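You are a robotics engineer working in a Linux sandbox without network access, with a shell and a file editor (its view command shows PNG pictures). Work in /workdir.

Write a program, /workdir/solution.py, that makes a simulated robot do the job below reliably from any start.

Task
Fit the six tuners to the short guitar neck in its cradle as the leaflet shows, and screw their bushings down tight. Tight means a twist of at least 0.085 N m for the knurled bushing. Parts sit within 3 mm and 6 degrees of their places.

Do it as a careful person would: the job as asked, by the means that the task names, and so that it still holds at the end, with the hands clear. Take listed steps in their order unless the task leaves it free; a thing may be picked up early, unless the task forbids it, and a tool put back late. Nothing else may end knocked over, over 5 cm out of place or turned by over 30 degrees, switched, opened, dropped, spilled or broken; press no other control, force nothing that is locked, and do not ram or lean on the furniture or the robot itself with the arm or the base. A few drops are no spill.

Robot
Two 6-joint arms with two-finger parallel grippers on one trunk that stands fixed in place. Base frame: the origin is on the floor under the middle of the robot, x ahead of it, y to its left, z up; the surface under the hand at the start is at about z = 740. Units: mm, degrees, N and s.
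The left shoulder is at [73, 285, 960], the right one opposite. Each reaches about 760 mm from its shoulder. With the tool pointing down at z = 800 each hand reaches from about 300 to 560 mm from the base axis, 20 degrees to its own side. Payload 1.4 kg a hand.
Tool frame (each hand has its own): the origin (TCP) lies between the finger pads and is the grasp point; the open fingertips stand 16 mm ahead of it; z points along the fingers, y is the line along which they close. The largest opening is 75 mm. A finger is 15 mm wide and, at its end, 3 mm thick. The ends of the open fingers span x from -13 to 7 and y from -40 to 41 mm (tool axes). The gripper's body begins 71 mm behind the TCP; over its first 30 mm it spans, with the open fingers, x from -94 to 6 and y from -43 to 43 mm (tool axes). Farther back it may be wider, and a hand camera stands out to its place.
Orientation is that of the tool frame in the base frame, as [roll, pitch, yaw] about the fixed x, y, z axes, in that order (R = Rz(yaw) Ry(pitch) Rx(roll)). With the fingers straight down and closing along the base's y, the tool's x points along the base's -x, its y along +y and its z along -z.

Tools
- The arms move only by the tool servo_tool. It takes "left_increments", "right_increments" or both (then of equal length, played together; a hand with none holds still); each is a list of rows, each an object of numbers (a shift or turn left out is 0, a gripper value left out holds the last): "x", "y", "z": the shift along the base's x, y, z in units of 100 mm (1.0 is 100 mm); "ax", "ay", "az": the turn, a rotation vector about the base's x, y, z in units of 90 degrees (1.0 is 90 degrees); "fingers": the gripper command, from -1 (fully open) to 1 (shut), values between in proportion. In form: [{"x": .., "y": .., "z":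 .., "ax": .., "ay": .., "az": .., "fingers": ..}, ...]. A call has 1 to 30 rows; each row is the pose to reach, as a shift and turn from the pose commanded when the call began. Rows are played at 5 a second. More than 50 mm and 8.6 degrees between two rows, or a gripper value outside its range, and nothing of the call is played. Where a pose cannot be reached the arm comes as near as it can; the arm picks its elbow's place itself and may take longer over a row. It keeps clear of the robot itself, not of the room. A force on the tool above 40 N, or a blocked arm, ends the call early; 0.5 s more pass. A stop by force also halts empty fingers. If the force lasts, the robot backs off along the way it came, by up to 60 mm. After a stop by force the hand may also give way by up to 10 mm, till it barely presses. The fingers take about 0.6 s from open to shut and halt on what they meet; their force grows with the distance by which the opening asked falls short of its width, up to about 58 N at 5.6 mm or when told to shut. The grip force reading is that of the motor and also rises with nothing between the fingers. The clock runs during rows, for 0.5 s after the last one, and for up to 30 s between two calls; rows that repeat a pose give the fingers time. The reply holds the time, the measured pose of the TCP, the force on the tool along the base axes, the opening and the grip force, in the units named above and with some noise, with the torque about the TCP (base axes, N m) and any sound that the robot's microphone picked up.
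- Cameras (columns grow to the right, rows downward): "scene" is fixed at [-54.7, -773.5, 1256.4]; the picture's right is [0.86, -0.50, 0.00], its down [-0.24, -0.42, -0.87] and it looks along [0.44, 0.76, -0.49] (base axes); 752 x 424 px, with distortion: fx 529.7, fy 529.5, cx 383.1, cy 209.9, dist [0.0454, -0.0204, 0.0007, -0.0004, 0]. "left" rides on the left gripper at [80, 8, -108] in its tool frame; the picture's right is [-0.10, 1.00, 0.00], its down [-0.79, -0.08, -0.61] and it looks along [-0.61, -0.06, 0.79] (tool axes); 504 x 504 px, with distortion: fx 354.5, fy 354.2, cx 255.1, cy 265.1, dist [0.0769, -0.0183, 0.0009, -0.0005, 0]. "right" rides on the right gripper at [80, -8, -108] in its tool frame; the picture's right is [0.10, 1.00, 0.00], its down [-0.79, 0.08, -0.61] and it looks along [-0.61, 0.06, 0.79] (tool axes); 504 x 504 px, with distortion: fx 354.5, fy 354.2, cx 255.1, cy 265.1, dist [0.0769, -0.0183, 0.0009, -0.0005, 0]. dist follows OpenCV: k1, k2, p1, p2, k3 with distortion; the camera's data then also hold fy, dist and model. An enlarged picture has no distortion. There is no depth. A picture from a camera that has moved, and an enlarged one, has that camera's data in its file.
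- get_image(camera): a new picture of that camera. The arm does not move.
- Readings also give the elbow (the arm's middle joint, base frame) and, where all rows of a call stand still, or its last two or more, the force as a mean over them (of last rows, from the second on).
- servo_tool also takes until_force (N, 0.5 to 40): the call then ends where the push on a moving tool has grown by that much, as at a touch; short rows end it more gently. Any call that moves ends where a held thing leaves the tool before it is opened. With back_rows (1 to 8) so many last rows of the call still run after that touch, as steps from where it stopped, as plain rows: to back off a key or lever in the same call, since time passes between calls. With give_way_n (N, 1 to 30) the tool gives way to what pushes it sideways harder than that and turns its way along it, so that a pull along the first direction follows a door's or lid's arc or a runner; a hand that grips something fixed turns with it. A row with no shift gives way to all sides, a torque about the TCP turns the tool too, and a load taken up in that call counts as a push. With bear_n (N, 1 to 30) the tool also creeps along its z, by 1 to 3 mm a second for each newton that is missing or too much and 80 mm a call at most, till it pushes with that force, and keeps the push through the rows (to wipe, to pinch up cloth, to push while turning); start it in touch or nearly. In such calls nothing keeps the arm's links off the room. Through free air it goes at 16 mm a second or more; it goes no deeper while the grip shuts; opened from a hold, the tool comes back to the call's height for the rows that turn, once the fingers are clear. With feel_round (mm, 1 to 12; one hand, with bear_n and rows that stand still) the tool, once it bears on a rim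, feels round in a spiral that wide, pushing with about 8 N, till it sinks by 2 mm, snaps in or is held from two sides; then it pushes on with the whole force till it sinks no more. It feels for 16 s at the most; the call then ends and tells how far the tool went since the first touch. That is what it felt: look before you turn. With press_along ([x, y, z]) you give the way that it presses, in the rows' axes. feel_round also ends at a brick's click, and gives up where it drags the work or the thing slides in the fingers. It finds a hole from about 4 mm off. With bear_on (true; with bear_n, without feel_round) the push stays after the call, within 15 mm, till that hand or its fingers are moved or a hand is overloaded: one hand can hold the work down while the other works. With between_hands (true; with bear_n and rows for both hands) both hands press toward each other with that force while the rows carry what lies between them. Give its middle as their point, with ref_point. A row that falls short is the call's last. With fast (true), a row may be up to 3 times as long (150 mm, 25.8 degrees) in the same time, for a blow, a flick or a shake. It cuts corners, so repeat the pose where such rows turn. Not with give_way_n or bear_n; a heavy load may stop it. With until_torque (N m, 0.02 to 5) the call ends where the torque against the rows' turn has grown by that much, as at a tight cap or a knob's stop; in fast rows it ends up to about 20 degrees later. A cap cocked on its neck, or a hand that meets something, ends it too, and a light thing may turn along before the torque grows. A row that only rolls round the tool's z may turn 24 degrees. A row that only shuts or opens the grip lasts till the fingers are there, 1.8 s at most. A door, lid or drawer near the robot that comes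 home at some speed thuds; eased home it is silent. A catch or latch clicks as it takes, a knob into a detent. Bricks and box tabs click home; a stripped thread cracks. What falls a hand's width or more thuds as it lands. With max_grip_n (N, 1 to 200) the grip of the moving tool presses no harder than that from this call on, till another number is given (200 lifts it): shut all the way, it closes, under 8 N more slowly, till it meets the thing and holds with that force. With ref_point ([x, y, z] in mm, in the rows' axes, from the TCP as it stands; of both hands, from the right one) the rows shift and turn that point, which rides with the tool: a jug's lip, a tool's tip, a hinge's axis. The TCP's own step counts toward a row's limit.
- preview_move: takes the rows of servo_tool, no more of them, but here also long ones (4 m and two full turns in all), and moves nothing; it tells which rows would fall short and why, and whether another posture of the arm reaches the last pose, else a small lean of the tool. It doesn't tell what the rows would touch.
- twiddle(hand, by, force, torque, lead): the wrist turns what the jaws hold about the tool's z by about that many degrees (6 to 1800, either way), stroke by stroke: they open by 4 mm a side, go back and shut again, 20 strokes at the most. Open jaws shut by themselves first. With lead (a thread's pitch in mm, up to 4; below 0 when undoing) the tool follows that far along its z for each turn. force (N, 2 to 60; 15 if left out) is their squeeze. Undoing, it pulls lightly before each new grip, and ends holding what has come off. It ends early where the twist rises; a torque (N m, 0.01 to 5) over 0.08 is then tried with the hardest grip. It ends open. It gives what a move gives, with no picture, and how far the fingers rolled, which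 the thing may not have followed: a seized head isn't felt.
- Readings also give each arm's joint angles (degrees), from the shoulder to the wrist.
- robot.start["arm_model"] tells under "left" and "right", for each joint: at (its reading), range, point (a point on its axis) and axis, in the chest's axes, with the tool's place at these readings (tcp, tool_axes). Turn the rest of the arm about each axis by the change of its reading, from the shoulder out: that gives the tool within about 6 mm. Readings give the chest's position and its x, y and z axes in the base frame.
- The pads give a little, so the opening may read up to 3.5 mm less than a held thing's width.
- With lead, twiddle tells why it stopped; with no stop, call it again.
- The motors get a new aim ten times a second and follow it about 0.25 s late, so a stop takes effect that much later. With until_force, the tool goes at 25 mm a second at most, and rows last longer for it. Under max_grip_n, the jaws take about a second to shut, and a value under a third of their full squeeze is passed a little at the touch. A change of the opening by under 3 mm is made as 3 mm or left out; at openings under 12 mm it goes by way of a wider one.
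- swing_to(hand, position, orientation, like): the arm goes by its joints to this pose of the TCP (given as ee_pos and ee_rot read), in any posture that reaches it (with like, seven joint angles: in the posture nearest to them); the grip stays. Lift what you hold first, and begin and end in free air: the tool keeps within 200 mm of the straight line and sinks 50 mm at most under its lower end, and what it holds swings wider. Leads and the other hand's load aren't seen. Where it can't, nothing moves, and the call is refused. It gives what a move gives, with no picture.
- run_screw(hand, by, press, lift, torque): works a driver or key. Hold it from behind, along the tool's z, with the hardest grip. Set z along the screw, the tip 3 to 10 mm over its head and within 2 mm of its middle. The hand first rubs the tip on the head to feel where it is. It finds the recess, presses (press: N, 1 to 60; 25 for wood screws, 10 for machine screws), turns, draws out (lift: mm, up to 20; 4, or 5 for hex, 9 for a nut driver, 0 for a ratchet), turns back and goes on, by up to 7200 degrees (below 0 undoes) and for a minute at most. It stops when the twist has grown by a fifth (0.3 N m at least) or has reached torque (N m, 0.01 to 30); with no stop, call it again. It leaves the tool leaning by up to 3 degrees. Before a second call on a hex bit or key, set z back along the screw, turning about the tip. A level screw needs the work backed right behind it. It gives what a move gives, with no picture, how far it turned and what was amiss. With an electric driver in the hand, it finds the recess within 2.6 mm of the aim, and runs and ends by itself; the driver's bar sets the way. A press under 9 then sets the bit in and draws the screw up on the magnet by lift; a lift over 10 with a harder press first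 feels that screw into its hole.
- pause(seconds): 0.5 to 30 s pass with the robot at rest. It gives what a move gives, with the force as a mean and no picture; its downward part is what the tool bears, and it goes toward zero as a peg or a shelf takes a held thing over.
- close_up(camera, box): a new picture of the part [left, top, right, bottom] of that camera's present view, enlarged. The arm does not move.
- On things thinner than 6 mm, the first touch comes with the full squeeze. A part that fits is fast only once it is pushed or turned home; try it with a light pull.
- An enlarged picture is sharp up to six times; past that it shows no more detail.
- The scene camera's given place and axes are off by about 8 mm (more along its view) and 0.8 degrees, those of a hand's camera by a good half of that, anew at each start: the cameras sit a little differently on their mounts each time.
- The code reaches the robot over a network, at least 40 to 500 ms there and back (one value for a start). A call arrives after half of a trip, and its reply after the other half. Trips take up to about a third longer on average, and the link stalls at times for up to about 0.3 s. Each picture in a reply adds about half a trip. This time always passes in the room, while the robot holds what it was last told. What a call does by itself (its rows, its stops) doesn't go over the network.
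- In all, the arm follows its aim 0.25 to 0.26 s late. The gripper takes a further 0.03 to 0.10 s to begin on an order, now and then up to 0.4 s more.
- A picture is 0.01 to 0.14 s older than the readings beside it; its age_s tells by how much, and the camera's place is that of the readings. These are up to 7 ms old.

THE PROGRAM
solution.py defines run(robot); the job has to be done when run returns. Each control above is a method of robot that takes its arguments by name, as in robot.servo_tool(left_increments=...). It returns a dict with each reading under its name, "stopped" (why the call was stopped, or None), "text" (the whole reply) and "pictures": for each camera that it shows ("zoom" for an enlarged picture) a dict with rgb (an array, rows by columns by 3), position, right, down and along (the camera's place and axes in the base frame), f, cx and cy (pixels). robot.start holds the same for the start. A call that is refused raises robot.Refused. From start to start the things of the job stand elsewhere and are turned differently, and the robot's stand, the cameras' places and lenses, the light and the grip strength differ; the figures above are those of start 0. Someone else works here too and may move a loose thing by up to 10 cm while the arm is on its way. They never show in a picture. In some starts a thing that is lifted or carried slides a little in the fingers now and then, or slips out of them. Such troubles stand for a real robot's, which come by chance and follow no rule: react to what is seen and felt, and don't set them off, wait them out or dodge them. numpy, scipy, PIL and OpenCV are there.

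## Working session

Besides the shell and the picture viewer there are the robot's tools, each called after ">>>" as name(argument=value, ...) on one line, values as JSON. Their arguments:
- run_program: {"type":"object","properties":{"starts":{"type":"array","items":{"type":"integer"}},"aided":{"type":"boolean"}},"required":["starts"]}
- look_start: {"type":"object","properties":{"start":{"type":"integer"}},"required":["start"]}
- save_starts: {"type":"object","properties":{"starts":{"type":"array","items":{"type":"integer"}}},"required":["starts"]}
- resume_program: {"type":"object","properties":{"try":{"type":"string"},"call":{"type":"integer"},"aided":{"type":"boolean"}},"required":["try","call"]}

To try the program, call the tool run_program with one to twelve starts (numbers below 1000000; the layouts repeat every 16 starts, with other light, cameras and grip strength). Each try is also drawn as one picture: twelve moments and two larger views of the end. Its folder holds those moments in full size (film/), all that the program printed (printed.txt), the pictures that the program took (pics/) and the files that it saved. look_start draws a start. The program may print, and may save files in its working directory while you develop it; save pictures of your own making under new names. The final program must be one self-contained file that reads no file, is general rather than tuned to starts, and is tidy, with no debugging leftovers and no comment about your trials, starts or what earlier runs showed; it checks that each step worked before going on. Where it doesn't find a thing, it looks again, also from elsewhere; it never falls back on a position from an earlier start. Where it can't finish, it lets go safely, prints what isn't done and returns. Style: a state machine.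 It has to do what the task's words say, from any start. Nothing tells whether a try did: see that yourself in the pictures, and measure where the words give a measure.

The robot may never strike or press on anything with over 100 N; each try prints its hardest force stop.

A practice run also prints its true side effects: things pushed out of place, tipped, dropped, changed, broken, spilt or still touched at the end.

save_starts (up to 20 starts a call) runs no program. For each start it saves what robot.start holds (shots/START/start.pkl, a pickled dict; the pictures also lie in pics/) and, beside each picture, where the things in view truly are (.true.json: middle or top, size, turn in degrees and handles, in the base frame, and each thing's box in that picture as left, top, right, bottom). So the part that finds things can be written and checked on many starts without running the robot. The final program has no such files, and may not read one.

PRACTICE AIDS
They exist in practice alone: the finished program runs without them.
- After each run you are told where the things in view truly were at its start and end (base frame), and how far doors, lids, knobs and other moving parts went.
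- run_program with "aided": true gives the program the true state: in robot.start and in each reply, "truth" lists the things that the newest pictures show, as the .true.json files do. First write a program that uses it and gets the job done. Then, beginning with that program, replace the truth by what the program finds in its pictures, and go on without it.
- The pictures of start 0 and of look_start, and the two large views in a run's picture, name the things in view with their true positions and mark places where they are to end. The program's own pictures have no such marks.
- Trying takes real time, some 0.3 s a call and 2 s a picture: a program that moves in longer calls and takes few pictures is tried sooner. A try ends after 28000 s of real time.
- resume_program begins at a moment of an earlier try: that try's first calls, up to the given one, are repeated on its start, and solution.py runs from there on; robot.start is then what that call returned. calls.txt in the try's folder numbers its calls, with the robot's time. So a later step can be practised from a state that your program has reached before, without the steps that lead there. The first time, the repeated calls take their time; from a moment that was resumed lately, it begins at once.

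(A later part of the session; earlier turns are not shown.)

```bash
cd /workdir; cat src/7_scene.py
```

```text
# ---------------------------------------------------------------- what is where

ON_TABLE = (3, 3, 0.05, 0.01, 0.01, 0.3)


def flat_on(T, z):
    return pose([*T[:2, 3], z], about(Z, bearing(T[:3, 0])))


class Part(Thing):
    """A tuner or a bushing; place is its index in PLACES once it is fitted."""

    def __init__(self, kind, T):
        super().__init__(kind.shape, T)
        self.kind, self.place, self.mishaps, self.misjudged = kind, None, 0, 0
        self.turned, self.tight = 0, False

    @property
    def anchor(self):
        return apply(self.pose, self.kind.anchor)

    @property
    def middle(self):
        return apply(self.pose, (self.shape.corners.min(0) + self.shape.corners.max(0)) / 2)


class Scene:
    """What the cameras have shown so far."""

    def __init__(self):
        self.trunk, self.bounds = Thing(TRUNK, np.eye(4)), Thing(UNSEEN, np.eye(4))
        self.cradle = self.neck = self.board = self.leaflet = None
        self.parts, self.dismissed = [], []
        self.seen = np.zeros(CHART.shape[:2], bool)

    def things(self, *but):
        known = [self.trunk, self.cradle, self.neck, self.board, self.leaflet, *self.parts]
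        return [thing for thing in known if thing is not None and thing not in but]

    def forget(self, thing):
        self.parts = [part for part in self.parts if part is not thing]
        if thing is self.neck:
            self.neck = None

    def relief(self, *but):
        return Relief([self.bounds, *self.things(self.trunk, *but)])

    def loose(self, kind=None):
        return [part for part in self.parts if part.place is None and kind in (None, part.kind)]

    def fitted(self, kind):
        return {part.place: part for part in self.parts if part.place is not None and part.kind is kind}

    def strays(self):
        """The loose parts that lie on the block or on the headstock over it."""
        return [part for part in self.loose() if part.middle[2] > BLOCK_TOP and length(part.middle - self.cradle.position) < 90]

    def wanted(self, kind):
        """The parts that may be taken next; strays are in the way, and so come first."""
        return [part for part in self.strays() if part.kind is kind] or self.loose(kind)

    def missing(self, kind):
        return len(PLACES) - len(self.loose(kind)) - len(self.fitted(kind))

    def pocket(self, place):
        """The pose of a tuner in its pocket."""
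        return self.cradle.pose @ pose(PLACES[place] - POCKET_DEPTH * Z, about(Z, bearing(PLACES[place] * X)))

    def place_at(self, point):
        """The place that lies nearest to a point."""
        return int(length(apply(self.cradle.pose, PLACES) - point).argmin())

    def neck_error(self):
        """The shift and turn by which the neck lies off its seat."""
        return gap(NECK_SEAT, inv(self.cradle.pose) @ self.neck.pose)

    def onto(self, view, *subjects):
        """The view of the subjects, past everything else."""
        return view.past(self.things(self.board, *subjects))

    def level(self, view, pixel, overhang=0):
        """The height of what a part lies on that shows at a pixel, where it may overhang that by so much."""
        levels = np.arange(BLOCK_TOP + 40, TABLE - 0.1, -0.2)
        points = view.at_height(np.tile(pixel, (len(levels), 1)), levels[:, None] + 7)
        relief = Relief(self.things(self.trunk, self.leaflet, *self.parts))
        return levels[np.argmax(relief.under(points[:, None] + grid(4, 4), overhang).min(1) >= levels - 0.1)]

    def identify(self, kind, view, pixel, expected=0 * Z):
        """The best fit of a part at a pixel, lying on what is under that spot or on something higher beside it."""
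        under, beside = [self.level(view, pixel, overhang) for overhang in (0, kind.overhang)]
        found = identify(kind, view, pixel, under, expected)
        if beside > under + 10 and found.support < SURE:
            return max(found, identify(kind, view, pixel, beside, expected), key=lambda found: found.support)
        return found

    def track(self, thing, view, spread, reach=0, least=0.35):
        """Follows a thing to where the view shows it; tells whether it does."""
        view = self.onto(view, thing)
        found = (best_fit(thing.shape, [thing.pose], view, reach, spread) if reach
                 else fit(thing.shape, thing.pose, [view], spread, (4, 3, 2, 1, 0.7, 0.5)))
        if found.support > least:
            thing.pose = found.pose
        return found.support > least

    def in_sight(self, thing, view):
        """How many of a thing's edge samples lie in plain view from above."""
        points = apply(thing.pose, thing.shape.point[self.onto(view, thing).edges(thing.shape, thing.pose)[0]])
        return (angle(view.eye - points, Z) < 60).sum()

    def examine(self, arm, point):
        """Enlarges a spot, and notes the part that it turns out to be."""
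        view = self.onto(arm.look(point, 100))
        for kind in (BUSHINGS, TUNERS):
            found = self.identify(kind, view, view.project(point))
            hidden = view.shows(apply(found.pose, kind.shape.corners)).mean() < 0.6
            if found.support > kind.proof + 0.22 * hidden:
                part, place = Part(kind, found.pose), self.place_at(found.pose[:3, 3])
                if kind is BUSHINGS and self.on_post(part, place):
                    part.place = place
                self.parts = [other for other in self.parts if length(other.anchor - part.anchor) > 11] + [part]
                return
        self.dismissed.append(point)

    def take_stock(self, arm, keen=False):
        """Brings the loose parts up to date with what the arm's camera shows; if keen, also on cradle and neck."""
        view = arm.look()
        for part in self.loose():
            if self.onto(view, part).shows(part.middle + grid(14, 7), 0).mean() > 0.9 or self.in_sight(part, view) > 100:
                if not self.track(part, view, (4, 4, 2, 0.3, 0.3, 2), 13, part.kind.proof - 0.15):
                    self.forget(part)
        for pixel in spots(self.onto(view, self.cradle, self.neck) if keen else self.onto(view), 1.3 if keen else 1.5):
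            point = view.at_height(pixel, self.level(view, pixel) + 7)
            doubts = sum(length(point - other) < 9 for other in self.dismissed)
            plain = self.onto(view, self.cradle, self.neck).shows(point + grid(4, 4), 2).all()
            near = length(point - view.eye) < 450 and angle(view.eye - point, Z) < 62
            if plain and near and doubts < 2 and self.within(point):
                self.examine(arm, point)
        shown = chart([view.past(self.things(self.board, *self.parts))], TABLE + 7, lambda _: np.ones(view.size)) > 0.9
        near = length(CHART - view.eye[:2]) < 1.1 * (view.eye[2] - TABLE)
        self.seen |= near & (cv2.erode(np.uint8(shown), disc(2)) > 0)
        return view

    def within(self, points):
        local = (points[..., :2] - self.cradle.position[:2]) @ self.cradle.pose[:2, :2]
        return ((local > WORK_AREA[0]) & (local < WORK_AREA[1])).all(-1)

    def unseen(self, focus):
        """The middle of the patch that is most worth looking at near a focus, or None if all is seen."""
        ground = (self.relief().under(CHART, 10) < TABLE + 20) & (CHART[..., 0] > 150)
        share = cv2.GaussianBlur(np.float32(ground & self.within(CHART) & ~self.seen), (0, 0), 40 / CELL)
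        worth = np.where((share > 0.2) & ground & ~self.seen, share * np.exp(-length(CHART - focus[:2]) / 130), 0)
        if worth.max() > 0:
            point = CHART.reshape(-1, 2)[worth.argmax()]
            self.seen |= length(CHART - point) < 40
            return np.r_[point, TABLE]

    def sight(self, part, arm):
        """Measures a loose part from close by; tells whether it is there."""
        view = self.onto(arm.look(part.middle, 1.2 * np.ptp(part.shape.corners, axis=0).max() + 30), part)
        pixel = view.project(part.anchor)
        found = best_fit(part.shape, [part.pose], view, 5)
        mistaken = upended(part.shape, found.pose, view)
        if mistaken or found.support < SURE:
            anew = self.identify(part.kind, view, pixel, part.pose[:3, 2] * (not mistaken))
            found = anew if mistaken or anew.support > max(found.support, part.kind.proof) else found
        if found.support > part.kind.proof - 0.1:
            part.pose = found.pose
        return found.support > part.kind.proof - 0.1

    # ---- the large things

    def find_large_things(self, views):
        views = [view.past([self.trunk, self.cradle]) for view in views]
        if self.neck is None:
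            fits = [find_large(NECK, NECK_PATCHES, z, views) for z in (TABLE + HEAD_THICKNESS, BLOCK_TOP + NECK_SEAT[2, 3])]
            found = max(fits, key=lambda found: found.support)
            askew = fit(NECK, found.pose, views, (9, 9, 9, 2, 5, 2), (9, 6, 4, 3, 2))
            found = askew if askew.support > found.support + 0.12 else found
            self.neck = Thing(NECK, found.pose) if found.support > 0.38 else None
        if self.board is None:
            found = find_large(BOARD, BOARD_PATCHES, TABLE + BOARD_THICKNESS, views)
            T = max(spin(found.pose, (0, 180)), key=lambda T: support(PEGS, T, views, grid(2, 0.5), 0.7).max())
            self.board = Thing(BOARD, T) if found.support > 0.45 else None
        if self.leaflet is None:
            found = find_large(LEAFLET, LEAFLET_PATCHES, TABLE, views)
            if found.support > 0.4:
                self.leaflet, self.bounds = Thing(LEAFLET, found.pose), Thing(NEIGHBOURS, self.cradle.pose)

    def track_large_things(self, view):
        """Follows the board and the loose neck; tells whether they are still there, and forgets them if not."""
        if self.board and self.in_sight(self.board, view) > 40 and not self.track(self.board, view, ON_TABLE, least=0.3):
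            self.board = None
            return False
        if not self.neck_over_block() and self.in_sight(self.neck, view) > 40 and not self.track(self.neck, view, ON_TABLE):
            self.neck = None
        return self.neck is not None

    def track_fretboard(self, view):
        """Follows the lying neck by its sides; tells whether these and its frets are about where they were."""
        if not self.track(self.neck, view, (6, 2, 1, 0.1, 0.3, 0.5)):
            return False
        along = [self.neck.pose[:3, 1]]
        shifts = grid(112, 8, along)
        scores = np.array([support(FRETS, T, [view], grid(4, 0.5, along), 0.6).max() for T in shifted(self.neck.pose, shifts)])
        return scores[length(shifts) < 36].max() > scores.max() - 0.2

    def track_neck(self, view):
        """Follows the neck while it is carried, and may have turned in the fingers."""
        if self.track(self.neck, view, (4, 4, 4, 1.5, 3, 1.5), least=0.6):
            return True
        middle = pose([0, NECK_MIDDLE, 0])
        tips = pose(rotation=turn(grid((8, 10), (2, 5), (X, Y))))
        view = self.onto(view, self.neck)
        rough = search(NECK, self.neck.pose @ middle @ tips @ inv(middle), [view], grid(16, 2), 2)[:3]
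        found = max([fit(NECK, T, [view], (6, 6, 6, 2, 4, 2), (5, 4, 3, 2, 1, 0.7, 0.5)) for T in rough],
                    key=lambda found: found.support)
        if found.support > 0.45:
            self.neck.pose = found.pose
        return found.support > 0.45

    def local(self, thing, view):
        """The move that takes the cradle or the neck from where it is noted to where this view shows it."""
        views = [self.onto(view, thing)]
        starts = thing.pose, search(thing.shape, [thing.pose], views, grid(6, 1), 0.7)[0]
        found = max([fit(thing.shape, T, views, (3, 3, 1, 0.3, 0.3, 0.5), (2, 1, 0.7, 0.5), thing.pose) for T in starts],
                    key=lambda found: found.support)
        move = found.pose @ inv(thing.pose)
        witnesses = (support(TUNER, move @ tuner.pose, [self.onto(view, tuner, self.cradle)], grid(1, 0.5), 0.5).max()
                     for tuner in self.fitted(TUNERS).values())
        if found.support < 0.2 and max(witnesses, default=0) < 0.7:
            raise Trouble("the cradle or the neck is not where it was")
        return move

    def neck_over_block(self):
        return self.neck is not None and length(self.neck_error()[:2]) < 70

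    def neck_is_seated(self):
        """Whether the neck lies level, at the height at which it rests on the tuners and in the saddle."""
        _, _, height, pitch, roll, _ = np.abs(self.neck_error())
        return height < 3 and pitch < 1.1 and roll < 1.8

    def track_cradle(self, view):
        """Follows the cradle, or the neck where that lies on it; tells whether the view shows it."""
        if self.neck.position[2] > BLOCK_TOP:
            if not self.track_neck(view):
                return False
            if self.fitted(BUSHINGS) or self.neck_is_seated():
                self.neck.pose = flat_on(self.neck.pose, BLOCK_TOP + NECK_SEAT[2, 3])
                self.track(self.neck, view, ON_TABLE)
            T = self.neck.pose @ inv(NECK_SEAT) if self.neck_is_seated() else self.cradle.pose
        else:
            view, spread = self.onto(view, self.cradle), (10, 10, 1, 0.3, 0.3, 3)
            fits = fit(CRADLE, self.cradle.pose, [view], spread, (3, 2, 1, 0.7, 0.5)), find_cradle(view, spread)
            found = max(fits, key=lambda found: found.support)
            if found.support < 0.33:
                return False
            T = found.pose
        if (strides(gap(self.cradle.pose, T)) > (2.5, 1)).any():
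            self.cradle.pose = flat_on(T, BLOCK_TOP)
        return True

    # ---- fitted parts

    def goal(self, kind, place):
        """The pose at which a held part is let go into its place."""
        return raised(self.pocket(place), 4) if kind is TUNERS else self.neck.pose @ pose(PLACES[place] + 7 * Z)

    def on_post(self, bushing, place):
        return tilt(bushing.pose) < 15 and length(apply(self.cradle.pose @ NECK_SEAT, PLACES[place]) - bushing.position) < 7

    def post_top(self, place, view):
        tuner = self.fitted(TUNERS)[place]
        move = self.local(self.neck, view)
        T = move @ self.neck.pose @ pose(PLACES[place] - (NECK_SEAT[2, 3] + POCKET_DEPTH) * Z)
        found = fit(POST, T, [self.onto(view, tuner)], (0.5, 0.5, 0.05, 0.01, 0.01, 0.01), (1, 0.7, 0.5, 0.4))
        return apply(found.pose if found.support > 0.4 else T, POST_TOP * Z)

    def check_tuner(self, part, view):
        """Tells whether a tuner sits in its pocket; if not, it counts as loose or as lost."""
        ground, tolerance = (self.neck, 3) if self.neck_over_block() else (self.cradle, 1.8)
        move, pocket = self.local(ground, view), self.pocket(part.place)
        part.pose = move @ pocket
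        seen = self.track(part, view, (2, 2, 1, 3, 3, 3), 3, 0.4)
        error = gap(move @ pocket, part.pose)
        part.pose = inv(move) @ part.pose
        if seen and length(error[:3]) < tolerance and length(error[3:]) < 6.5:
            return True
        part.place = None
        if not seen:
            self.forget(part)
        return False

    def check_bushing(self, part, view):
        """How high a bushing's head stands over the headstock; None if it isn't on its post, and then it counts as lost."""
        hole, fits = self.neck.pose @ pose(PLACES[part.place]), {}
        views = [self.onto(view, part, self.fitted(TUNERS).get(part.place))]
        for height in (1, 3, 5, 7):
            rough = search(mounted(height), [hole], views, grid(4, 0.5))[0]
            fits[height] = fit(mounted(height), rough, views, (2, 2, 0.2, 1, 1, 0.01), (0.7, 0.5, 0.4))
        height = max(fits, key=lambda height: fits[height].support)
        if fits[height].support < 0.68:
            self.forget(part)
            return None
        part.pose = raised(fits[height].pose, height - STEM)
        return height
```

```bash
cd /workdir; cat src/4_models.py; sed -n 1,140p src/5_motion.py
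```

```text
# ---------------------------------------------------------------- the hand and the things of the job

TIP = 14.2


def finger_parts(width):
    """The tips, roots and feet of both fingers, as solids with eight corners."""
    sections = [np.c_[box(low, high), np.full(4, z)] + [0, width / 2, 0] for low, high, z in (
        ((-6.8, 0), (5.2, 2.8), TIP), ((-32.6, 1), (5.1, 7.9), -13), ((-72, 5.3), (4.5, 24.1), -50),
        ((-94, 4), (5, 30), -52), ((-94, 4), (5, 30), -64))]
    return [np.vstack(sections[k:k + 2]) * [1, side, 1] for k in (0, 1, 3) for side in (-1, 1)]


PALM = box((-94, -45, -110), (6, 45, -60))
WRIST = box((-76, -32, -200), (-12, 32, -110))
CAMERA = apply(pose([89, 0, -120], about(Y, -38)), box((-10, -21, -10), (10, 21, 10)))
CAMERA_ROD = box((-12, -13, -124), (80, 13, -109))


@lru_cache(maxsize=None)
def gripper(width):
    return Shape(list(zip(finger_parts(width) + [PALM], [-BRIGHT] * 4 + [None] * 3)))


def skin(corners, spacing):
    """Points all over a solid with eight corners."""
    points = corners.reshape(2, 2, 2, 3)
    for _ in range(3):
        count = int(length(points[1] - points[0]).max() / spacing) + 2
        points = np.moveaxis(np.linspace(points[0], points[1], count), 0, 2)
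    outer = np.ones(points.shape[:3], bool)
    outer[1:-1, 1:-1, 1:-1] = False
    return points[outer]


@lru_cache(maxsize=None)
def hand_skin(*widths):
    """Points on the hand, with its fingers at each of the given openings; their very tips may brush what lies under them."""
    fingers = [skin(part, spacing) for width in widths for part, spacing in zip(finger_parts(width), (4, 4, 9, 9, 13, 13))]
    points = np.vstack(fingers + [skin(part, 13) for part in (PALM, CAMERA, CAMERA_ROD)] + [skin(WRIST, 32)])
    return np.minimum(points, [np.inf, np.inf, TIP - 1])


# A tuner: origin under its post, x toward its button.
BUTTON = np.array([31.5, 0, 6.8])
POST_TOP = 40.2
POST = Shape([(lathe((2.95, 28), (2.95, 39), (2.1, POST_TOP)), ANY)], spacing=0.7)
TUNER = Shape([
    (slab(rounded((-8.8, -8.8), (12.8, 8.8), 3.5), (0.7, 0), (0, 0.7), (0, 11.7), (0.7, 12.4)), ANY),
    (lathe((4.7, 12.4), (4.7, 17.9), (2.95, 19.4)), ANY),
    (lathe((2.95, 19.4), (2.95, 39), (2.1, POST_TOP)), ANY),
    (lathe((2, 12.8), (2, 25), sides=12)[:, [2, 0, 1]] + [0, 0, BUTTON[2]], ANY),
    (slab([(x, side * y) for x, y in ((23.9, 4), (27.3, 7.6), (32, 9.35), (37.2, 8), (38.7, 3.9)) for side in (-1, 1)],
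          (0.8, 4.4), (0, 5.6), (0, 8), (0.8, 9.2)), BLUE)], matte=False)

# A bushing: origin at the foot of its stem.
STEM, BUSHING_TOP = 5.0, 12.0
HEAD = np.array([0, 0, 8.5])
END_OVER_END = pose(2 * HEAD, about(X, 180))
MOUTHS = rim(BUSHING_TOP * Z, 3.2, 1, ANY) + rim(0 * Z, 3.2, -1, ANY)
BUSHING = Shape([(lathe((7, STEM), (6.8, BUSHING_TOP)), ANY), (lathe((4.1, 0), (4.1, STEM)), ANY)], 0.7, MOUTHS, matte=False)
BORE = Shape([(solid, None) for solid in BUSHING.solids], marks=MOUTHS)

# The cradle: origin on top of its block, y toward the saddle. The posts stand at PLACES.
PLACES = [np.array([x, y, 0.0]) for x in (24, -24) for y in (42, 0, -42)]
POCKET_DEPTH = 6.0
BLOCK_TOP = TABLE + 30.6
BLOCK_SOLIDS = [box((-14.43, -61.8, -18.2), (14.43, 61.8, 0)), box((-40.85, -61.8, -18.2), (40.85, 61.8, -POCKET_DEPTH))]
BLOCK_SOLIDS += [box((-40.85, a, -18.2), (40.85, b, 0))
                 for a, b in ((-61.8, -51.55), (-32.45, -9.55), (9.55, 32.45), (51.55, 61.8))]
BLOCK_SOLIDS += [box((side * 37.5, -61.8, -18.2), (side * 40.85, 61.8, -3.95)) for side in (-1, 1)]
CRADLE = Shape([(solid, COLD) for solid in BLOCK_SOLIDS]
               + [(box((-45, -69, -30.6), (45, 521, -18.2)), None), (box((-45, 465, -18.2), (45, 521, 20)), None)], 2.5)

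# The neck: origin on top of its headstock between the middle holes, y toward the heel.
HEAD_THICKNESS = 13.1
NECK_MIDDLE = 217.0
NECK_SEAT = pose([0, 0, 19.1])
HEAD_OUTLINE = [(12, -80.6), (32, -73.6), (37.4, -64), (37.4, 55.5), (34, 65.5), (25, 73.5), (-25, 73.5),
                (-34, 65.5), (-37.4, 55.5), (-37.4, -56), (-35, -66), (-14, -77.4)]
FRETBOARD = [(-21.5, 83), (21.5, 83), (27, 515), (-27, 515)]
NECK = Shape([(slab(HEAD_OUTLINE, (0, 0), (0, -HEAD_THICKNESS)), WARM),
              (box((-22, 60, -HEAD_THICKNESS), (22, 83, 0)), None), (box((-22, 81, 0), (22, 85.5, 13.3)), None),
              (slab(FRETBOARD, (15, -HEAD_THICKNESS), (2, -2), (0, 5)), None),
              (slab(FRETBOARD, (0, 5), (0, 11)), -BLUE)],
             3, [mark for place in PLACES for mark in rim(place, 5.1, 1, BRIGHT)])

FRETS = Shape([(box((-18, y - 1, 11), (18, y + 1, 12)), BRIGHT) for y in 689.3 - 600 / 2 ** (np.arange(1, 21) / 12)], 4)
POST_OUT = POST_TOP - POCKET_DEPTH - NECK_SEAT[2, 3]


@lru_cache(maxsize=None)
def mounted(height):
    """A bushing on its post, with its head at a height over the headstock: origin in the mouth of the hole."""
    solids = [solid + (height - STEM) * Z for solid in BUSHING.solids]
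    post = lathe((2.95, 0), (2.95, POST_OUT - 1.2), (2.1, POST_OUT))
    return Shape([(solid, ANY) for solid in (*solids, post)], 0.7, rim(solids[0][-1] * Z, 3.2, 1, ANY), matte=False)


# The room that the hand takes which carries the neck.
NECK_HAND = Shape([(lathe((200, 0), (200, 500)) + NECK_MIDDLE * Y, None)])

# The board on which the parts came: origin on its top, the pegs toward y.
BOARD_THICKNESS = 9.0
PEGS = Shape([(lathe((2.5, 0), (2.5, 8), sides=12) + [x, 36, 0], ANY) for x in range(-100, 101, 40)])
BOARD = Shape([(box((-125, -60, -BOARD_THICKNESS), (125, 60, 0)), WARM)] + [(peg, None) for peg in PEGS.solids], 4)

# The leaflet on its stand: origin at the middle of its front foot, x toward its back.
LEAFLET = Shape([(slab([(0, 0), (193, 0), (96, 265)], (0, -210), (0, 210))[:, [0, 2, 1]], BRIGHT)], 6, berth=8)

# The robot's own trunk.
TRUNK = Shape([(box((-90, -437, 811), (161, 437, 853)), None)]
              + [(lathe((60, 811), (60, 1100), sides=8) + base * [1, 1, 0], None) for base in ARM_BASE.values()])


# Room to keep out of: all that is not surveyed yet, and other people's work to both sides of the cradle.
UNSEEN = Shape([(box((100, -800, 0), (950, 800, 800)), None), (box((560, -800, 0), (950, 800, 1010)), None)])
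UNSURVEYED = Shape([(box((-300, -900, -50), (700, 900, 30)), None), (box((220, -900, -50), (700, 900, 240)), None)])
NEIGHBOURS = Shape([(box(low, high), None) for low, high in (
    ((-180, -900, -50), (700, -425, -12)), ((-180, -900, -50), (700, -500, 30)),
    ((220, -900, -50), (700, -510, 240)), ((-180, 640, -50), (700, 900, 30)))])
WORK_AREA = np.array([(-178, -470), (450, 600)])


def disc(radius):
    return cv2.getStructuringElement(cv2.MORPH_ELLIPSE, (2 * radius + 1, 2 * radius + 1))


class Relief:
    """How high things stand over each square millimetre of the table."""

    CORNER, SIZE = np.array([-120, -800]), np.array([1100, 1600])

    def __init__(self, things):
        height = np.full(self.SIZE, TABLE, np.float32)
        for thing in things:
            berth = thing.shape.berth
            for corners, planes in zip(thing.shape.solids, thing.shape.planes):
                cells = self.cells(apply(thing.pose, corners))
                low, high = np.clip([cells.min(0) - berth, cells.max(0) + berth + 1], 0, self.SIZE)
                a, b, c, d = (planes @ inv(thing.pose)).T[..., None, None]
                x, y = np.ogrid[low[0]:high[0], low[1]:high[1]]
                z = -(a * (x + self.CORNER[0]) + b * (y + self.CORNER[1]) + d - berth) / np.where(np.abs(c) < 1e-5, 1e-5, c)
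                upper = c[:, 0, 0] > -1e-5
                top = np.where(z[upper].min(0) >= z[~upper].max(0), z[upper].min(0), TABLE)
                height[x, y] = np.maximum(height[x, y], top)
        self.maps = {0: height}

    def widened(self, margin):
        if margin not in self.maps:
            self.maps[margin] = cv2.dilate(self.maps[0], disc(margin) if margin < 10 else np.ones((2 * margin + 1,) * 2))
        return self.maps[margin]

    def cells(self, points):
        return np.clip(np.rint(points[..., :2] - self.CORNER), 0, self.SIZE - 1).astype(int)

    def under(self, points, margin=0):
        cells = self.cells(points)
        return self.widened(margin)[cells[..., 0], cells[..., 1]]

    def hides(self, point, eyes, margin):
        """For each eye, whether something stands between it and a point."""
        sight = point + unit(eyes - point)[:, None] * np.arange(15, 200, 5)[:, None]
        ground = self.under(sight, margin)
        low = (sight[..., 2] < ground) & (ground > self.under(point, margin) + 5)
        return low.any(1) | TRUNK.hides(eyes, point, margin)

    def room(self, poses, points, margin=0):
        """For each pose, how far the points that ride with it stay above everything."""
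        rooms = [np.zeros(0)]
        for first in range(0, len(poses), 200):
            placed = apply(poses[first:first + 200], points)
            rooms.append((placed[..., 2] - self.under(placed, margin)).min(-1))
        return np.concatenate(rooms)


# ---------------------------------------------------------------- moving and looking

ROW = np.array([47.0, 8.3])
CLUTTER = TABLE + 45
SIGHT = unit(np.array([0, -0.3, 1]))
WRIST_BALL = 44 * unit(grid(1, 1, (X, Y, Z)))


def strides(steps):
    """The sizes of shifts and turns."""
    return np.stack([length(steps[..., :3]), length(steps[..., 3:])], -1)


def between(side, waypoints, stride):
    """Joint angles from the first waypoint through the others, in steps no longer than the stride.

    The steps get shorter as the elbow straightens, where the arm is slow to settle and feels its own friction most."""
    path = []
    for a, b in zip(waypoints, waypoints[1:]):
        fine = np.linspace(a, b, 17)
        tools = forward(side, fine)
        effort = np.c_[strides(gap(tools[:-1], tools[1:])) / stride, np.abs(np.diff(700 / np.maximum(fine[:, 2], 15)))]
        done = np.r_[0, np.cumsum(effort.max(1) + 1e-9)]
        shares = np.interp(np.linspace(0, done[-1], int(done[-1]) + 2)[1:], done, np.linspace(0, 1, 17))
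        path.extend(a + np.outer(shares, b - a))


class Arm(ArmModel):
    """An arm's controls, in terms of where its tool really is."""

    def __init__(self, side, robot):
        super().__init__(side, robot.start)
        self.robot = robot
        self.lens = robot.start["pictures"][side]
        self.aim, self.lag = self.q.copy(), FRICTION_LAG.copy()
        self.goal = self.tool()
        self.load = np.zeros((0, 3))

    def call(self, control, **arguments):
        reply = getattr(self.robot, control)(**arguments)
        self.note(reply)
        return reply

    def play(self, aims, opening=None, **options):
        """Sends joint aims as rows; tells whether the arm got through them without reaching a torque asked for."""
        aims = np.clip(aims, JOINT_LOW - [0, 0, 2, 0, 0, 0] + 0.3, JOINT_HIGH - 0.3)
        aims = between(self.side, [self.aim, *aims], ROW * (2.9 if options.get("fast") else 1))
        for first in range(0, len(aims), 30):
            chunk = aims[first:first + 30]
            steps = gap(forward(self.side, self.aim), forward(self.side, chunk)) / np.repeat([100, 90], 3)
            fingers = {} if opening is None else {"fingers": 1 - 2 * opening / OPEN}
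            rows = [dict(zip(("x", "y", "z", "ax", "ay", "az"), step), **fingers) for step in steps.tolist()]
            reply = self.call("servo_tool", **{self.side + "_increments": rows}, **options)
            if reply["stopped"] or "out of reach" in reply["text"]:
                self.aim, self.goal = self.q.copy(), self.tool()
                if "until_torque" in options and reply["stopped"]:
                    return False
                raise Trouble(f"the {self.side} arm was stopped: {reply['stopped'] or 'out of reach'}")
            self.aim = chunk[-1]
        return True

    def follow(self, path, hold=1, free=True, **options):
        """Runs through joint angles, leading each joint by what its friction holds it back."""
        heading, aims = np.zeros(6), []
        for q, step in zip(path, np.diff(self.real(np.array([self.q, *path])), axis=0)):
            heading = np.clip(heading + step / 0.4, -1, 1)
            aims.append(q + (self.lag + BACKLASH) * heading)
        if not self.play(aims + aims[-1:] * hold, **options):
            return False
        self.goal = self.tool_at(path[-1])
        if free:
            surprise = np.clip(self.aim - self.q - self.lag * heading, -1.5, 1.5)
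            self.lag = np.clip(self.lag + 0.1 * surprise * heading, 0.5 * FRICTION_LAG, 2 * FRICTION_LAG)
            self.aim = self.aim - 0.3 * surprise
        return True

    def straight(self, start, end, stride):
        step = gap(start, end)
        count = int((strides(step) / (stride, 5)).max()) + 1
        poses = nudged(start, np.outer(np.arange(1, count + 1) / count, step))
        if self.margin(poses).min() < -4.5:
            raise Trouble(f"a place is out of the {self.side} arm's reach")
        return self.joints(poses)

    def line(self, T, stride=20, **options):
        self.follow(self.straight(self.tool_at(self.q), T, stride), **options)

    def creep(self, T, gain=0.6, stride=3, hold=1, **options):
        """Goes on from the last goal to T, making up for a share of what that goal was missed by."""
        lead = self.aim - self.joints(nudged(self.goal, gain * gap(self.goal, self.tool())))
        aims = list(self.straight(self.goal, T, stride) + lead)
        self.goal = T
        self.play(aims + aims[-1:] * hold, **options)

    def grip(self, opening, **options):
        self.play([self.aim] * 2, opening, **options)

    def body(self, *openings):
        return np.vstack([hand_skin(*[round(width) for width in openings or [self.width]]), self.load])

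    def room(self, relief, tools, body, margin):
        """For each tool pose, how far hand and wrist stay above everything."""
        origins, axes, _ = chain(self.side, inverse(self.side, tools))
        joints = np.stack([origins[:, 3], origins[:, 4], origins[:, 4] - 65 * axes[:, 4]], 1)[:, :, None] + WRIST_BALL
        wrist = (joints[..., 2] - relief.under(joints, margin)).min((1, 2))
        apart = length(tools[:, :2, 3] - ARM_BASE[self.side][:2] * [1, -1]) - 240
        return np.min([relief.room(tools, body, margin), wrist, apart, self.leeway(tools, body) - margin], axis=0)

    def leeway(self, tools, body):
        """How far the hand stays from the trunk, really and by the readings that the robot's own guard goes by."""
        leeway, near = np.full(len(tools), np.inf), tools[:, 0, 3] < 360
        if near.any():
            points = apply(np.stack([tools[near], forward(self.side, self.joints(tools[near]))]), body)
            depth, close = np.full(points.shape[:-1], -60.0), points[..., 0] < 220
            depth[close] = TRUNK.depth(points[close])
            leeway[near] = -depth.max((0, 2)) - 4
        return leeway

    def roomy(self, relief, tools, body):
        """For each tool pose, whether the arm may pass through it at speed, when it strays from its path."""
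        return np.minimum(self.room(relief, tools, body[::5], 25), apply(tools, body[::5])[..., 2].min(1) - CLUTTER) > 15

    def exits(self, tool, relief, body):
        """Ways from a tool pose to where it is roomy, as joint angles: straight, but for joints at their limits."""
        start, outward = self.joints(tool), (tool[:3, 3] - ARM_BASE[self.side]) * [1, 1, 0]
        limits = np.minimum(JOINT_LOW + 2, start), np.maximum(JOINT_HIGH - 2, start)
        rise, share = combinations([0, 20, 45, 80, 120, 170, 230], [0, 0.15, 0.4, 1])
        for shift in np.outer(rise, Z) + np.outer(share, unit(outward) * (350 - length(outward))):
            steps = np.linspace(0, 1, int(np.ceil(length(shift) / 25)) + 1)
            way = np.clip(self.joints(shifted(tool, np.outer(steps, shift))), *limits)
            if self.roomy(relief, self.tool_at(way[-1:]), body)[0] and np.abs(np.diff(way, axis=0)).max(initial=0) < 15:
                room = self.room(relief, self.tool_at(way), body[::2], 5)
                if room.min() >= min(room[0], 10):
                    yield way

    def travel(self, T, relief, opening=None):
        """Goes to T: slowly out of close quarters and into them, and quickly in between."""
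        openings = self.width, opening or self.width
        exits = [list(self.exits(end, relief, self.body(width))) for end, width in zip((self.tool_at(self.q), T), openings)]
```

```bash
cd /workdir; cat tmp/hookdrop.txt; grep -n "PRINT\|STATE" runs/065_start236/log.txt | cut -c1-200 | tail -120
```

```text
def hook(job,state):
    rng=np.random.default_rng(int(abs(job.right.q[0]*1000+job.left.q[1]*100000)))
    enter=Job.enter; count={'tuner':0,'bushing':0}
    def dropping(self,*a):
        name=self.hold.thing.kind.name
        if rng.random()<0.45 and count[name]<3:
            count[name]+=1; arm=self.hold.arm
            s=[*rng.uniform(-5,5,2),-rng.uniform(0,15)] if rng.random()<0.6 else [*rng.uniform(-25,25,2),rng.uniform(0,25)]
            arm.line(shifted(arm.tool(),s)); arm.grip(arm.width+8); arm.grip(0); self.troubles-=1
            self.hold.thing.mishaps=2
            raise Trouble('INJECTED drop %s %s'%(name,np.round(s)))
        return enter(self,*a)
    Job.enter=dropping
76:PRINT Trouble in SEAT_TUNER: INJECTED drop tuner [  4.  -1. -10.]
122:PRINT Trouble in SEAT_TUNER: INJECTED drop tuner [-1. -3. -5.]
165:PRINT Trouble in SEAT_TUNER: INJECTED drop tuner [-19.  10.   3.]
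687:PRINT Trouble in SEAT_TUNER: the cradle or the neck is not where it was
701:PRINT Trouble in SEAT_TUNER: the cradle or the neck is not where it was
715:PRINT Trouble in SEAT_TUNER: the cradle or the neck is not where it was
927:PRINT Trouble in CARRY: the tuner is not to be made out in the fingers
930:PRINT Trouble in CARRY: the tuner is not to be made out in the fingers
933:PRINT Trouble in CARRY: the tuner is not to be made out in the fingers
993:PRINT Trouble in DRAW_NEAR: there is no way to take a tuner
1020:PRINT Trouble in DRAW_NEAR: there is no way to take a tuner
```

```bash
cd /workdir; sed -n '640,730p' runs/065_start236/log.txt | cut -c1-190; cat dev/show.py; ls runs/065_start236 | head -5; ls runs/065_start236/states | tr '\n' ' '
```

```text
== SEARCH [796 t=1694 real=2479 pics=460]
  stock v460 left parts 11 dropped []
== SEARCH [798 t=1706 real=2487 pics=461]
  stock v461 right parts 11 dropped []
== SEARCH [801 t=1715 real=2495 pics=462]
  stock v462 left parts 11 dropped []
== SEARCH [805 t=1725 real=2503 pics=463]
  stock v463 left parts 11 dropped []
== SEARCH [808 t=1730 real=2509 pics=464]
  stock v464 right parts 11 dropped []
== SEARCH [811 t=1740 real=2517 pics=465]
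  stock v465 left parts 11 dropped []
== SEARCH [815 t=1751 real=2528 pics=466]
== FETCH [815 t=1751 real=2528 pics=466]
  stock v466 right parts 11 dropped []
  sight True v467 T0.88 [179.   52.9 736. ] t1.7 b92 moved [-0.1  0.4 -1. ] | tune[176, 67, 760] y2 t0
  take cost 10.1 right w 5 [183.1  49.8 773.1] t153.8 b152 q [ 55.  40. 109.  31. -27.  80.]
  track TUNER True v468 T0.89 [178.3  53.8 736.6] t1.1 b92 moved [-0.7  0.8  0.6 -0.7  0.1  0.2]
  track TUNER True v469 T0.51 [177.3  53.9 736.8] t0.8 b92 moved [-1.   0.2  0.2 -0.3 -0.2  0.2]
  took w4.2 [828 t=1774 real=2556 pics=470]
== CARRY [828 t=1774 real=2556 pics=470]
  hold v470 T0.83 w4.2 offset [-12.5   0.7  36.1] change [-1.5  3.8  1.4  0.4 -2.9 -7.5] at [204.5  38.8 794. ] t2.7 b99 | tune[199, 53, 818] y10 t5
  destination [ 404.9 -284.1  740. ] t0.0 b180 q [ 16.  55.  81.  64.  17. -35.]
  hold v471 T0.75 w4.2 offset [-12.6   0.5  36. ] change [-0.1 -0.1 -0.   1.3 -0.2 -1.8] at [ 406.1 -283.4  793.6] t0.4 b-178 | tune[391, -286, 820] y92 t4
  sight True v472 T0.92 [ 405.3 -281.1  737.2] t1.5 b-180 moved [ 1.5  4.  -1.3] | tune[391, -283, 760] y90 t0
== FETCH [838 t=1787 real=2570 pics=473]
  examine [ 489. -402.  747.] v474 B0.32 T0.35 -> nothing
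  examine [ 457. -198.  747.] v475 B0.32 T0.15 -> nothing
  examine [ 452. -408.  747.] v476 B0.34 T0.31 -> nothing
  stock v473 right parts 11 dropped []
  sight True v477 T0.82 [ 405.7 -281.3  736.6] t0.5 b-180 moved [-0.3  0.7  1.1] | tune[391, -283, 760] y90 t0
  take cost 0.0 right w 17 [ 403.9 -281.4  757.8] t179.5 b-180 q [  3.  39. 104.  35.  -0.   1.]
  track TUNER True v478 T0.86 [ 406.  -282.6  736.5] t0.8 b-180 moved [ 0.3 -1.2 -0.1  0.   0.3 -0.2]
  track TUNER True v479 T0.88 [ 405.8 -282.8  736.3] t0.6 b-180 moved [-0.2 -0.3 -0.3 -0.2 -0.2 -0.2]
  took w16.8 [852 t=1806 real=2597 pics=480]
== CARRY [852 t=1806 real=2597 pics=480]
  hold v480 T0.75 w16.8 offset [-1.6 -0.  22.2] change [-0.  -0.5  0.8 -0.2  0.5  0.9] at [ 405.7 -283.4  800.8] t1.5 b179 | tune[391, -284, 824] y89 t0
  destination [293.6   3.7 768.6] t0.0 b-180 q [49. 39. 95. 43. -0. 47.]
== SEAT_TUNER [854 t=1810 real=2602 pics=481]
  hold v481 T0.89 w16.8 offset [-1.6 -0.3 22.3] change [ 0.  -0.2  0.1  0.4  0.2  0.1] at [291.7   3.5 797.9] t0.9 b180 | tune[275, 4, 820] y90 t1
    local v481 T0.89 C0.60 [ 1.4 -0.9 -0.3 -0.   0.2 -0.2]
  hold v482 T0.84 w16.8 offset [-1.5 -0.2 22.3] change [ 0.  -0.2  0.1  0.3  0.3 -0.1] at [292.7  -0.  782.4] t0.9 b-180 | tune[276, -1, 805] y90 t1
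    local v482 T0.84 C0.59 [ 1.2  0.4 -0.5  0.   0.1 -0.1]
  hold v483 T0.85 w16.8 offset [-1.5 -0.2 22.3] change [ 0.1 -0.2  0.1  0.4  0.3 -0.1] at [290.6   0.9 781.2] t1.0 b-180 | tune[276, -1, 805] y90 t0
    local v483 T0.85 C0.47 [-0.7  0.9 -1.4 -0.1  0.1  0.2]
  sink 4.5 False lag [-5.8 -5.3  8.4] F [ 2.5  -5.4  35.37] before 26.0
  hold v484 T0.86 w16.8 offset [-1.5 -0.2 22.3] change [ 0.1 -0.2  0.1  0.2  0.3 -0.2] at [286.4  -1.2 773.4] t2.0 b-180 | tune[274, 1, 804] y90 t1
PRINT Trouble in SEAT_TUNER: the cradle or the neck is not where it was
== RECOVER [862 t=1816 real=2615 pics=485]
== CARRY [863 t=1819 real=2619 pics=485]
  hold v485 T0.85 w16.8 offset [-1.6 -0.3 22.1] change [-0.1 -0.1 -0.2  0.  -0.5  0.1] at [286.8   0.5 838.9] t1.4 b-180 | tune[271, 0, 861] y91 t0
  destination [293.6   3.7 768.6] t0.0 b-180 q [49. 39. 95. 43. -0. 46.]
== SEAT_TUNER [865 t=1822 real=2622 pics=486]
  hold v486 T0.89 w16.8 offset [-1.5 -0.2 22.2] change [ 0.1  0.1  0.1 -0.   0.4 -0.2] at [295.    6.  801.1] t0.3 b-180 | tune[278, 5, 823] y91 t1
    local v486 T0.89 C0.67 [ 1.1 -0.2 -0.1 -0.   0.2 -0.2]
  hold v487 T0.87 w16.8 offset [-1.5 -0.2 22.2] change [ 0.2  0.1  0.1 -0.1  0.5 -0.2] at [294.7   3.9 784.3] t0.2 b-180 | tune[278, 3, 806] y90 t1
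    local v487 T0.87 C0.65 [ 0.7  0.4 -0.3 -0.   0.1 -0.1]
  hold v488 T0.87 w16.8 offset [-1.5 -0.2 22.2] change [ 0.1  0.1  0.1 -0.2  0.4 -0.2] at [293.3   3.8 780.7] t0.5 b180 | tune[279, 2, 804] y90 t2
    local v488 T0.87 C0.58 [-1.8  1.  -1.9 -0.1  0.2  0.4]
  sink 4.5 False lag [-2.9 -2.8  8.6] F [ 4.84 -3.11 37.06] before 26.3
  hold v489 T0.86 w16.8 offset [-1.4 -0.3 22.2] change [ 0.2  0.   0.2  0.1  0.6 -0.1] at [288.3   1.5 773.1] t1.6 b-180 | tune[277, 3, 804] y90 t1
PRINT Trouble in SEAT_TUNER: the cradle or the neck is not where it was
== RECOVER [873 t=1828 real=2635 pics=490]
== CARRY [874 t=1831 real=2641 pics=490]
  hold v490 T0.85 w16.8 offset [-1.6 -0.2 22. ] change [-0.1  0.  -0.2 -0.2 -0.5 -0. ] at [288.8   2.6 837.9] t1.0 b-179 | tune[274, 2, 860] y91 t0
  destination [293.6   3.7 768.6] t0.0 b-180 q [49. 39. 95. 43. -0. 47.]
== SEAT_TUNER [876 t=1833 real=2644 pics=491]
  hold v491 T0.86 w16.8 offset [-1.4 -0.2 22.1] change [ 0.1 -0.   0.1  0.   0.3 -0.1] at [292.8   3.8 800.4] t0.2 b180 | tune[276, 3, 822] y90 t1
    local v491 T0.86 C0.66 [ 0.8 -0.   0.2 -0.   0.2 -0.1]
  hold v492 T0.88 w16.8 offset [-1.4 -0.1 22.1] change [ 0.1  0.1  0.1 -0.2  0.5 -0.2] at [292.8   3.5 783.8] t0.5 b-180 | tune[278, 1, 806] y90 t1
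    local v492 T0.88 C0.59 [-0.8  1.5 -0.7 -0.   0.2  0.2]
  hold v493 T0.86 w16.8 offset [-1.4 -0.2 22.2] change [ 0.2  0.1  0.1 -0.1  0.5 -0.2] at [292.6   3.7 780.7] t0.4 b-180 | tune[278, 2, 805] y90 t1
    local v493 T0.86 C0.59 [-1.2  0.9 -2.  -0.1  0.2  0.2]
  sink 4.5 False lag [-3.9 -3.4  9. ] F [ 3.55 -3.42 37.45] before 27.1
  hold v494 T0.86 w16.8 offset [-1.6 -0.2 22. ] change [-0.   0.1 -0.  -0.1 -0.2 -0.2] at [288.4   1.1 773.5] t0.8 b-180 | tune[276, 3, 804] y90 t1
PRINT Trouble in SEAT_TUNER: the cradle or the neck is not where it was
== RECOVER [884 t=1840 real=2657 pics=495]
== INSPECT [893 t=1858 real=2674 pics=495]
    local v495 C0.61 [ 0.6 -0.6 -0.5  0.   0.1 -0.1]
  track TUNER True v495 C0.61 T0.85 [341.5   2.9 763.4] t0.3 b-0 moved [-0.6 -0.3 -0.6  0.1  0.2 -0.1]
  check_tuner True [-0.6 -0.3 -0.6  0.1  0.2 -0.1] | tune[355, 3, 785] y-90 t0
    local v495 C0.62 T0.85 [ 0.6 -0.6 -0.5  0.   0.1 -0.1]
  track TUNER True v495 C0.62 T0.85 [342.1  44.8 763.8] t0.6 b0 moved [ 0.  -0.4 -0.3 -0.2  0.5  0.1]
  check_tuner True [ 0.  -0.4 -0.3 -0.2  0.5  0.1] | tune[356, 45, 785] y-90 t0
    local v495 C0.62 T0.85 [ 0.6 -0.6 -0.5  0.   0.1 -0.1]
  track TUNER True v495 C0.62 T0.92 [294.2  86.5 764. ] t0.6 b180 moved [ 0.1 -0.7 -0.2 -0.4  0.3 -0.3]
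  check_tuner True [ 0.1 -0.7 -0.2 -0.4  0.3 -0.3] | tune[278, 87, 785] y90 t0
== SEARCH [896 t=1864 real=2680 pics=496]
  examine [535. -71. 747.] v497 B0.55 T0.85 -> tuner [ 536.2 -105.1  739.2] t0.3 b91 | tune[537, -90, 760] y1 t0
  examine [442.  -4. 760.] v498 B0.30 T0.17 -> nothing
  examine [488.  -5. 760.] v499 B0.34 T0.34 -> nothing
"""python3 dev/show.py run n[,n..] [KINDS] : views with best fits -> tmp/a.png"""
from dv import *
def load(run,n,V={}):
    if run not in V: V[run]=pickle.load(open('/workdir/runs/%s/views.pkl'%run,'rb'))
    d=V[run][n]; a=FakeArm(d); a.lens=dict(rgb=cv2.imread('/workdir/runs/%s/pics/000_%s.png'%(run,a.side))[...,::-1]) if os.path.exists('/workdir/runs/%s/pics/000_%s.png'%(run,a.side)) else None
    v=View(dict(d,rgb=cv2.imread('/workdir/runs/%s/v%04d.jpg'%(run,n))[...,::-1]),a); v.d=d; return v
def screens(v,f): return v.past([Thing(getattr(F,n),T) for n,T in f[3] if n and hasattr(F,n)])
if __name__=='__main__':
    ims=[]; mode=sys.argv[3] if len(sys.argv)>3 else 'both'
    for n in map(int,sys.argv[2].split(',')):
        v=load(sys.argv[1],n); raw=overlay(v,[]); im=raw.copy()
        if mode!='raw':
            fs=v.d['fits']; print(n,[(f[0],round(f[2],2),f[1][:3,3].round(1),round(tilt(f[1]))) for f in fs][-6:])
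            for k in dict.fromkeys(f[0] for f in fs):
                f=max([f for f in fs if f[0]==k],key=lambda f:f[2])
                if k:
                    idx,px,_,col=screens(v,f).edges(getattr(F,k),f[1])
                    for p,c in zip(px,col): cv2.circle(im,tuple((p*16).astype(int)),14,(0,0,255) if c.any() else (0,255,0),-1,cv2.LINE_AA,4)
        cv2.putText(im,str(n),(5,18),0,.6,(0,255,255),2)
        ims+=[raw,im] if mode=='both' else [im]
    ims=[cv2.resize(i,(504,504)) for i in ims]; c=min(len(ims),4 if len(ims)>6 else 3 if len(ims)!=4 else 2)
    ims+=[ims[0]*0]*(-len(ims)%c); out=np.vstack([np.hstack(ims[i:i+c]) for i in range(0,len(ims),c)])
    if c>2: out=cv2.resize(out,None,fx=1280/out.shape[1],fy=1280/out.shape[1],interpolation=cv2.INTER_AREA)
    cv2.imwrite('/workdir/tmp/a.png',out)
calls.txt
film
film.png
log.txt
pics
CALIBRATE_0.pkl CARRY_1108.pkl CARRY_1113.pkl CARRY_1115.pkl CARRY_1142.pkl CARRY_1171.pkl CARRY_121.pkl CARRY_148.pkl CARRY_178.pkl CARRY_205.pkl CARRY_228.pkl CARRY_256.pkl CARRY_828.pkl CARRY_852.pkl CARRY_863.pkl CARRY_874.pkl DRAW_NEAR_1185.pkl DRAW_NEAR_1197.pkl FETCH_109.pkl FETCH_1095.pkl FETCH_1130.pkl FETCH_1157.pkl FETCH_1185.pkl FETCH_1197.pkl FETCH_135.pkl FETCH_163.pkl FETCH_192.pkl FETCH_215.pkl FETCH_242.pkl FETCH_815.pkl FETCH_838.pkl INSPECT_1125.pkl INSPECT_1187.pkl INSPECT_1198.pkl INSPECT_155.pkl INSPECT_213.pkl INSPECT_263.pkl INSPECT_893.pkl RECOVER_1112.pkl RECOVER_1114.pkl RECOVER_1116.pkl RECOVER_1185.pkl RECOVER_1197.pkl RECOVER_153.pkl RECOVER_211.pkl RECOVER_261.pkl RECOVER_862.pkl RECOVER_873.pkl RECOVER_884.pkl SEARCH_1000.pkl SEARCH_101.pkl SEARCH_1013.pkl SEARCH_1015.pkl SEARCH_1019.pkl SEARCH_1028.pkl SEARCH_103.pkl SEARCH_1038.pkl SEARCH_1046.pkl SEARCH_1052.pkl SEARCH_1059.pkl SEARCH_106.pkl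 SEARCH_1074.pkl SEARCH_1080.pkl SEARCH_1086.pkl SEARCH_1089.pkl SEARCH_1127.pkl SEARCH_1189.pkl SEARCH_157.pkl SEARCH_159.pkl SEARCH_265.pkl SEARCH_269.pkl SEARCH_272.pkl SEARCH_275.pkl SEARCH_277.pkl SEARCH_280.pkl SEARCH_283.pkl SEARCH_286.pkl SEARCH_288.pkl SEARCH_290.pkl SEARCH_292.pkl SEARCH_294.pkl SEARCH_298.pkl SEARCH_301.pkl SEARCH_303.pkl SEARCH_305.pkl SEARCH_307.pkl SEARCH_310.pkl SEARCH_314.pkl SEARCH_316.pkl SEARCH_319.pkl SEARCH_322.pkl SEARCH_324.pkl SEARCH_328.pkl SEARCH_332.pkl SEARCH_334.pkl SEARCH_337.pkl SEARCH_340.pkl SEARCH_344.pkl SEARCH_349.pkl SEARCH_352.pkl SEARCH_363.pkl SEARCH_370.pkl SEARCH_381.pkl SEARCH_395.pkl SEARCH_400.pkl SEARCH_404.pkl SEARCH_408.pkl SEARCH_420.pkl SEARCH_431.pkl SEARCH_433.pkl SEARCH_440.pkl SEARCH_444.pkl SEARCH_450.pkl SEARCH_455.pkl SEARCH_460.pkl SEARCH_464.pkl SEARCH_468.pkl SEARCH_475.pkl SEARCH_481.pkl SEARCH_486.pkl SEARCH_491.pkl SEARCH_493.pkl SEARCH_505.pkl SEARCH_509.pkl SEARCH_512.pkl SEARCH_519.pkl SEARCH_523.pkl SEARCH_526.pkl SEARCH_530.pkl SEARCH_535.pkl SEARCH_537.pkl SEARCH_549.pkl SEARCH_552.pkl SEARCH_557.pkl SEARCH_559.pkl SEARCH_563.pkl SEARCH_565.pkl SEARCH_567.pkl SEARCH_569.pkl SEARCH_571.pkl SEARCH_573.pkl SEARCH_575.pkl SEARCH_585.pkl SEARCH_595.pkl SEARCH_606.pkl SEARCH_608.pkl SEARCH_621.pkl SEARCH_624.pkl SEARCH_634.pkl SEARCH_638.pkl SEARCH_641.pkl SEARCH_644.pkl SEARCH_652.pkl SEARCH_656.pkl SEARCH_658.pkl SEARCH_672.pkl SEARCH_676.pkl SEARCH_681.pkl SEARCH_687.pkl SEARCH_690.pkl SEARCH_692.pkl SEARCH_70.pkl SEARCH_704.pkl SEARCH_707.pkl SEARCH_709.pkl SEARCH_714.pkl SEARCH_716.pkl SEARCH_725.pkl SEARCH_730.pkl SEARCH_735.pkl SEARCH_737.pkl SEARCH_740.pkl SEARCH_742.pkl SEARCH_744.pkl SEARCH_747.pkl SEARCH_750.pkl SEARCH_756.pkl SEARCH_760.pkl SEARCH_763.pkl SEARCH_767.pkl SEARCH_769.pkl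 SEARCH_773.pkl SEARCH_775.pkl SEARCH_780.pkl SEARCH_783.pkl SEARCH_787.pkl SEARCH_79.pkl SEARCH_790.pkl SEARCH_796.pkl SEARCH_798.pkl SEARCH_801.pkl SEARCH_805.pkl SEARCH_808.pkl SEARCH_811.pkl SEARCH_815.pkl SEARCH_83.pkl SEARCH_896.pkl SEARCH_90.pkl SEARCH_901.pkl SEARCH_913.pkl SEARCH_916.pkl SEARCH_918.pkl SEARCH_922.pkl SEARCH_93.pkl SEARCH_931.pkl SEARCH_933.pkl SEARCH_936.pkl SEARCH_938.pkl SEARCH_940.pkl SEARCH_943.pkl SEARCH_946.pkl SEARCH_948.pkl SEARCH_95.pkl SEARCH_951.pkl SEARCH_953.pkl SEARCH_955.pkl SEARCH_957.pkl SEARCH_959.pkl SEARCH_962.pkl SEARCH_964.pkl SEARCH_966.pkl SEARCH_968.pkl SEARCH_970.pkl SEARCH_972.pkl SEARCH_974.pkl SEARCH_977.pkl SEARCH_979.pkl SEARCH_98.pkl SEARCH_981.pkl SEARCH_988.pkl SEARCH_995.pkl SEAT_TUNER_1145.pkl SEAT_TUNER_1173.pkl SEAT_TUNER_123.pkl SEAT_TUNER_150.pkl SEAT_TUNER_180.pkl SEAT_TUNER_208.pkl SEAT_TUNER_230.pkl SEAT_TUNER_258.pkl SEAT_TUNER_854.pkl SEAT_TUNER_865.pkl SEAT_TUNER_876.pkl SURVEY_61.pkl 
```

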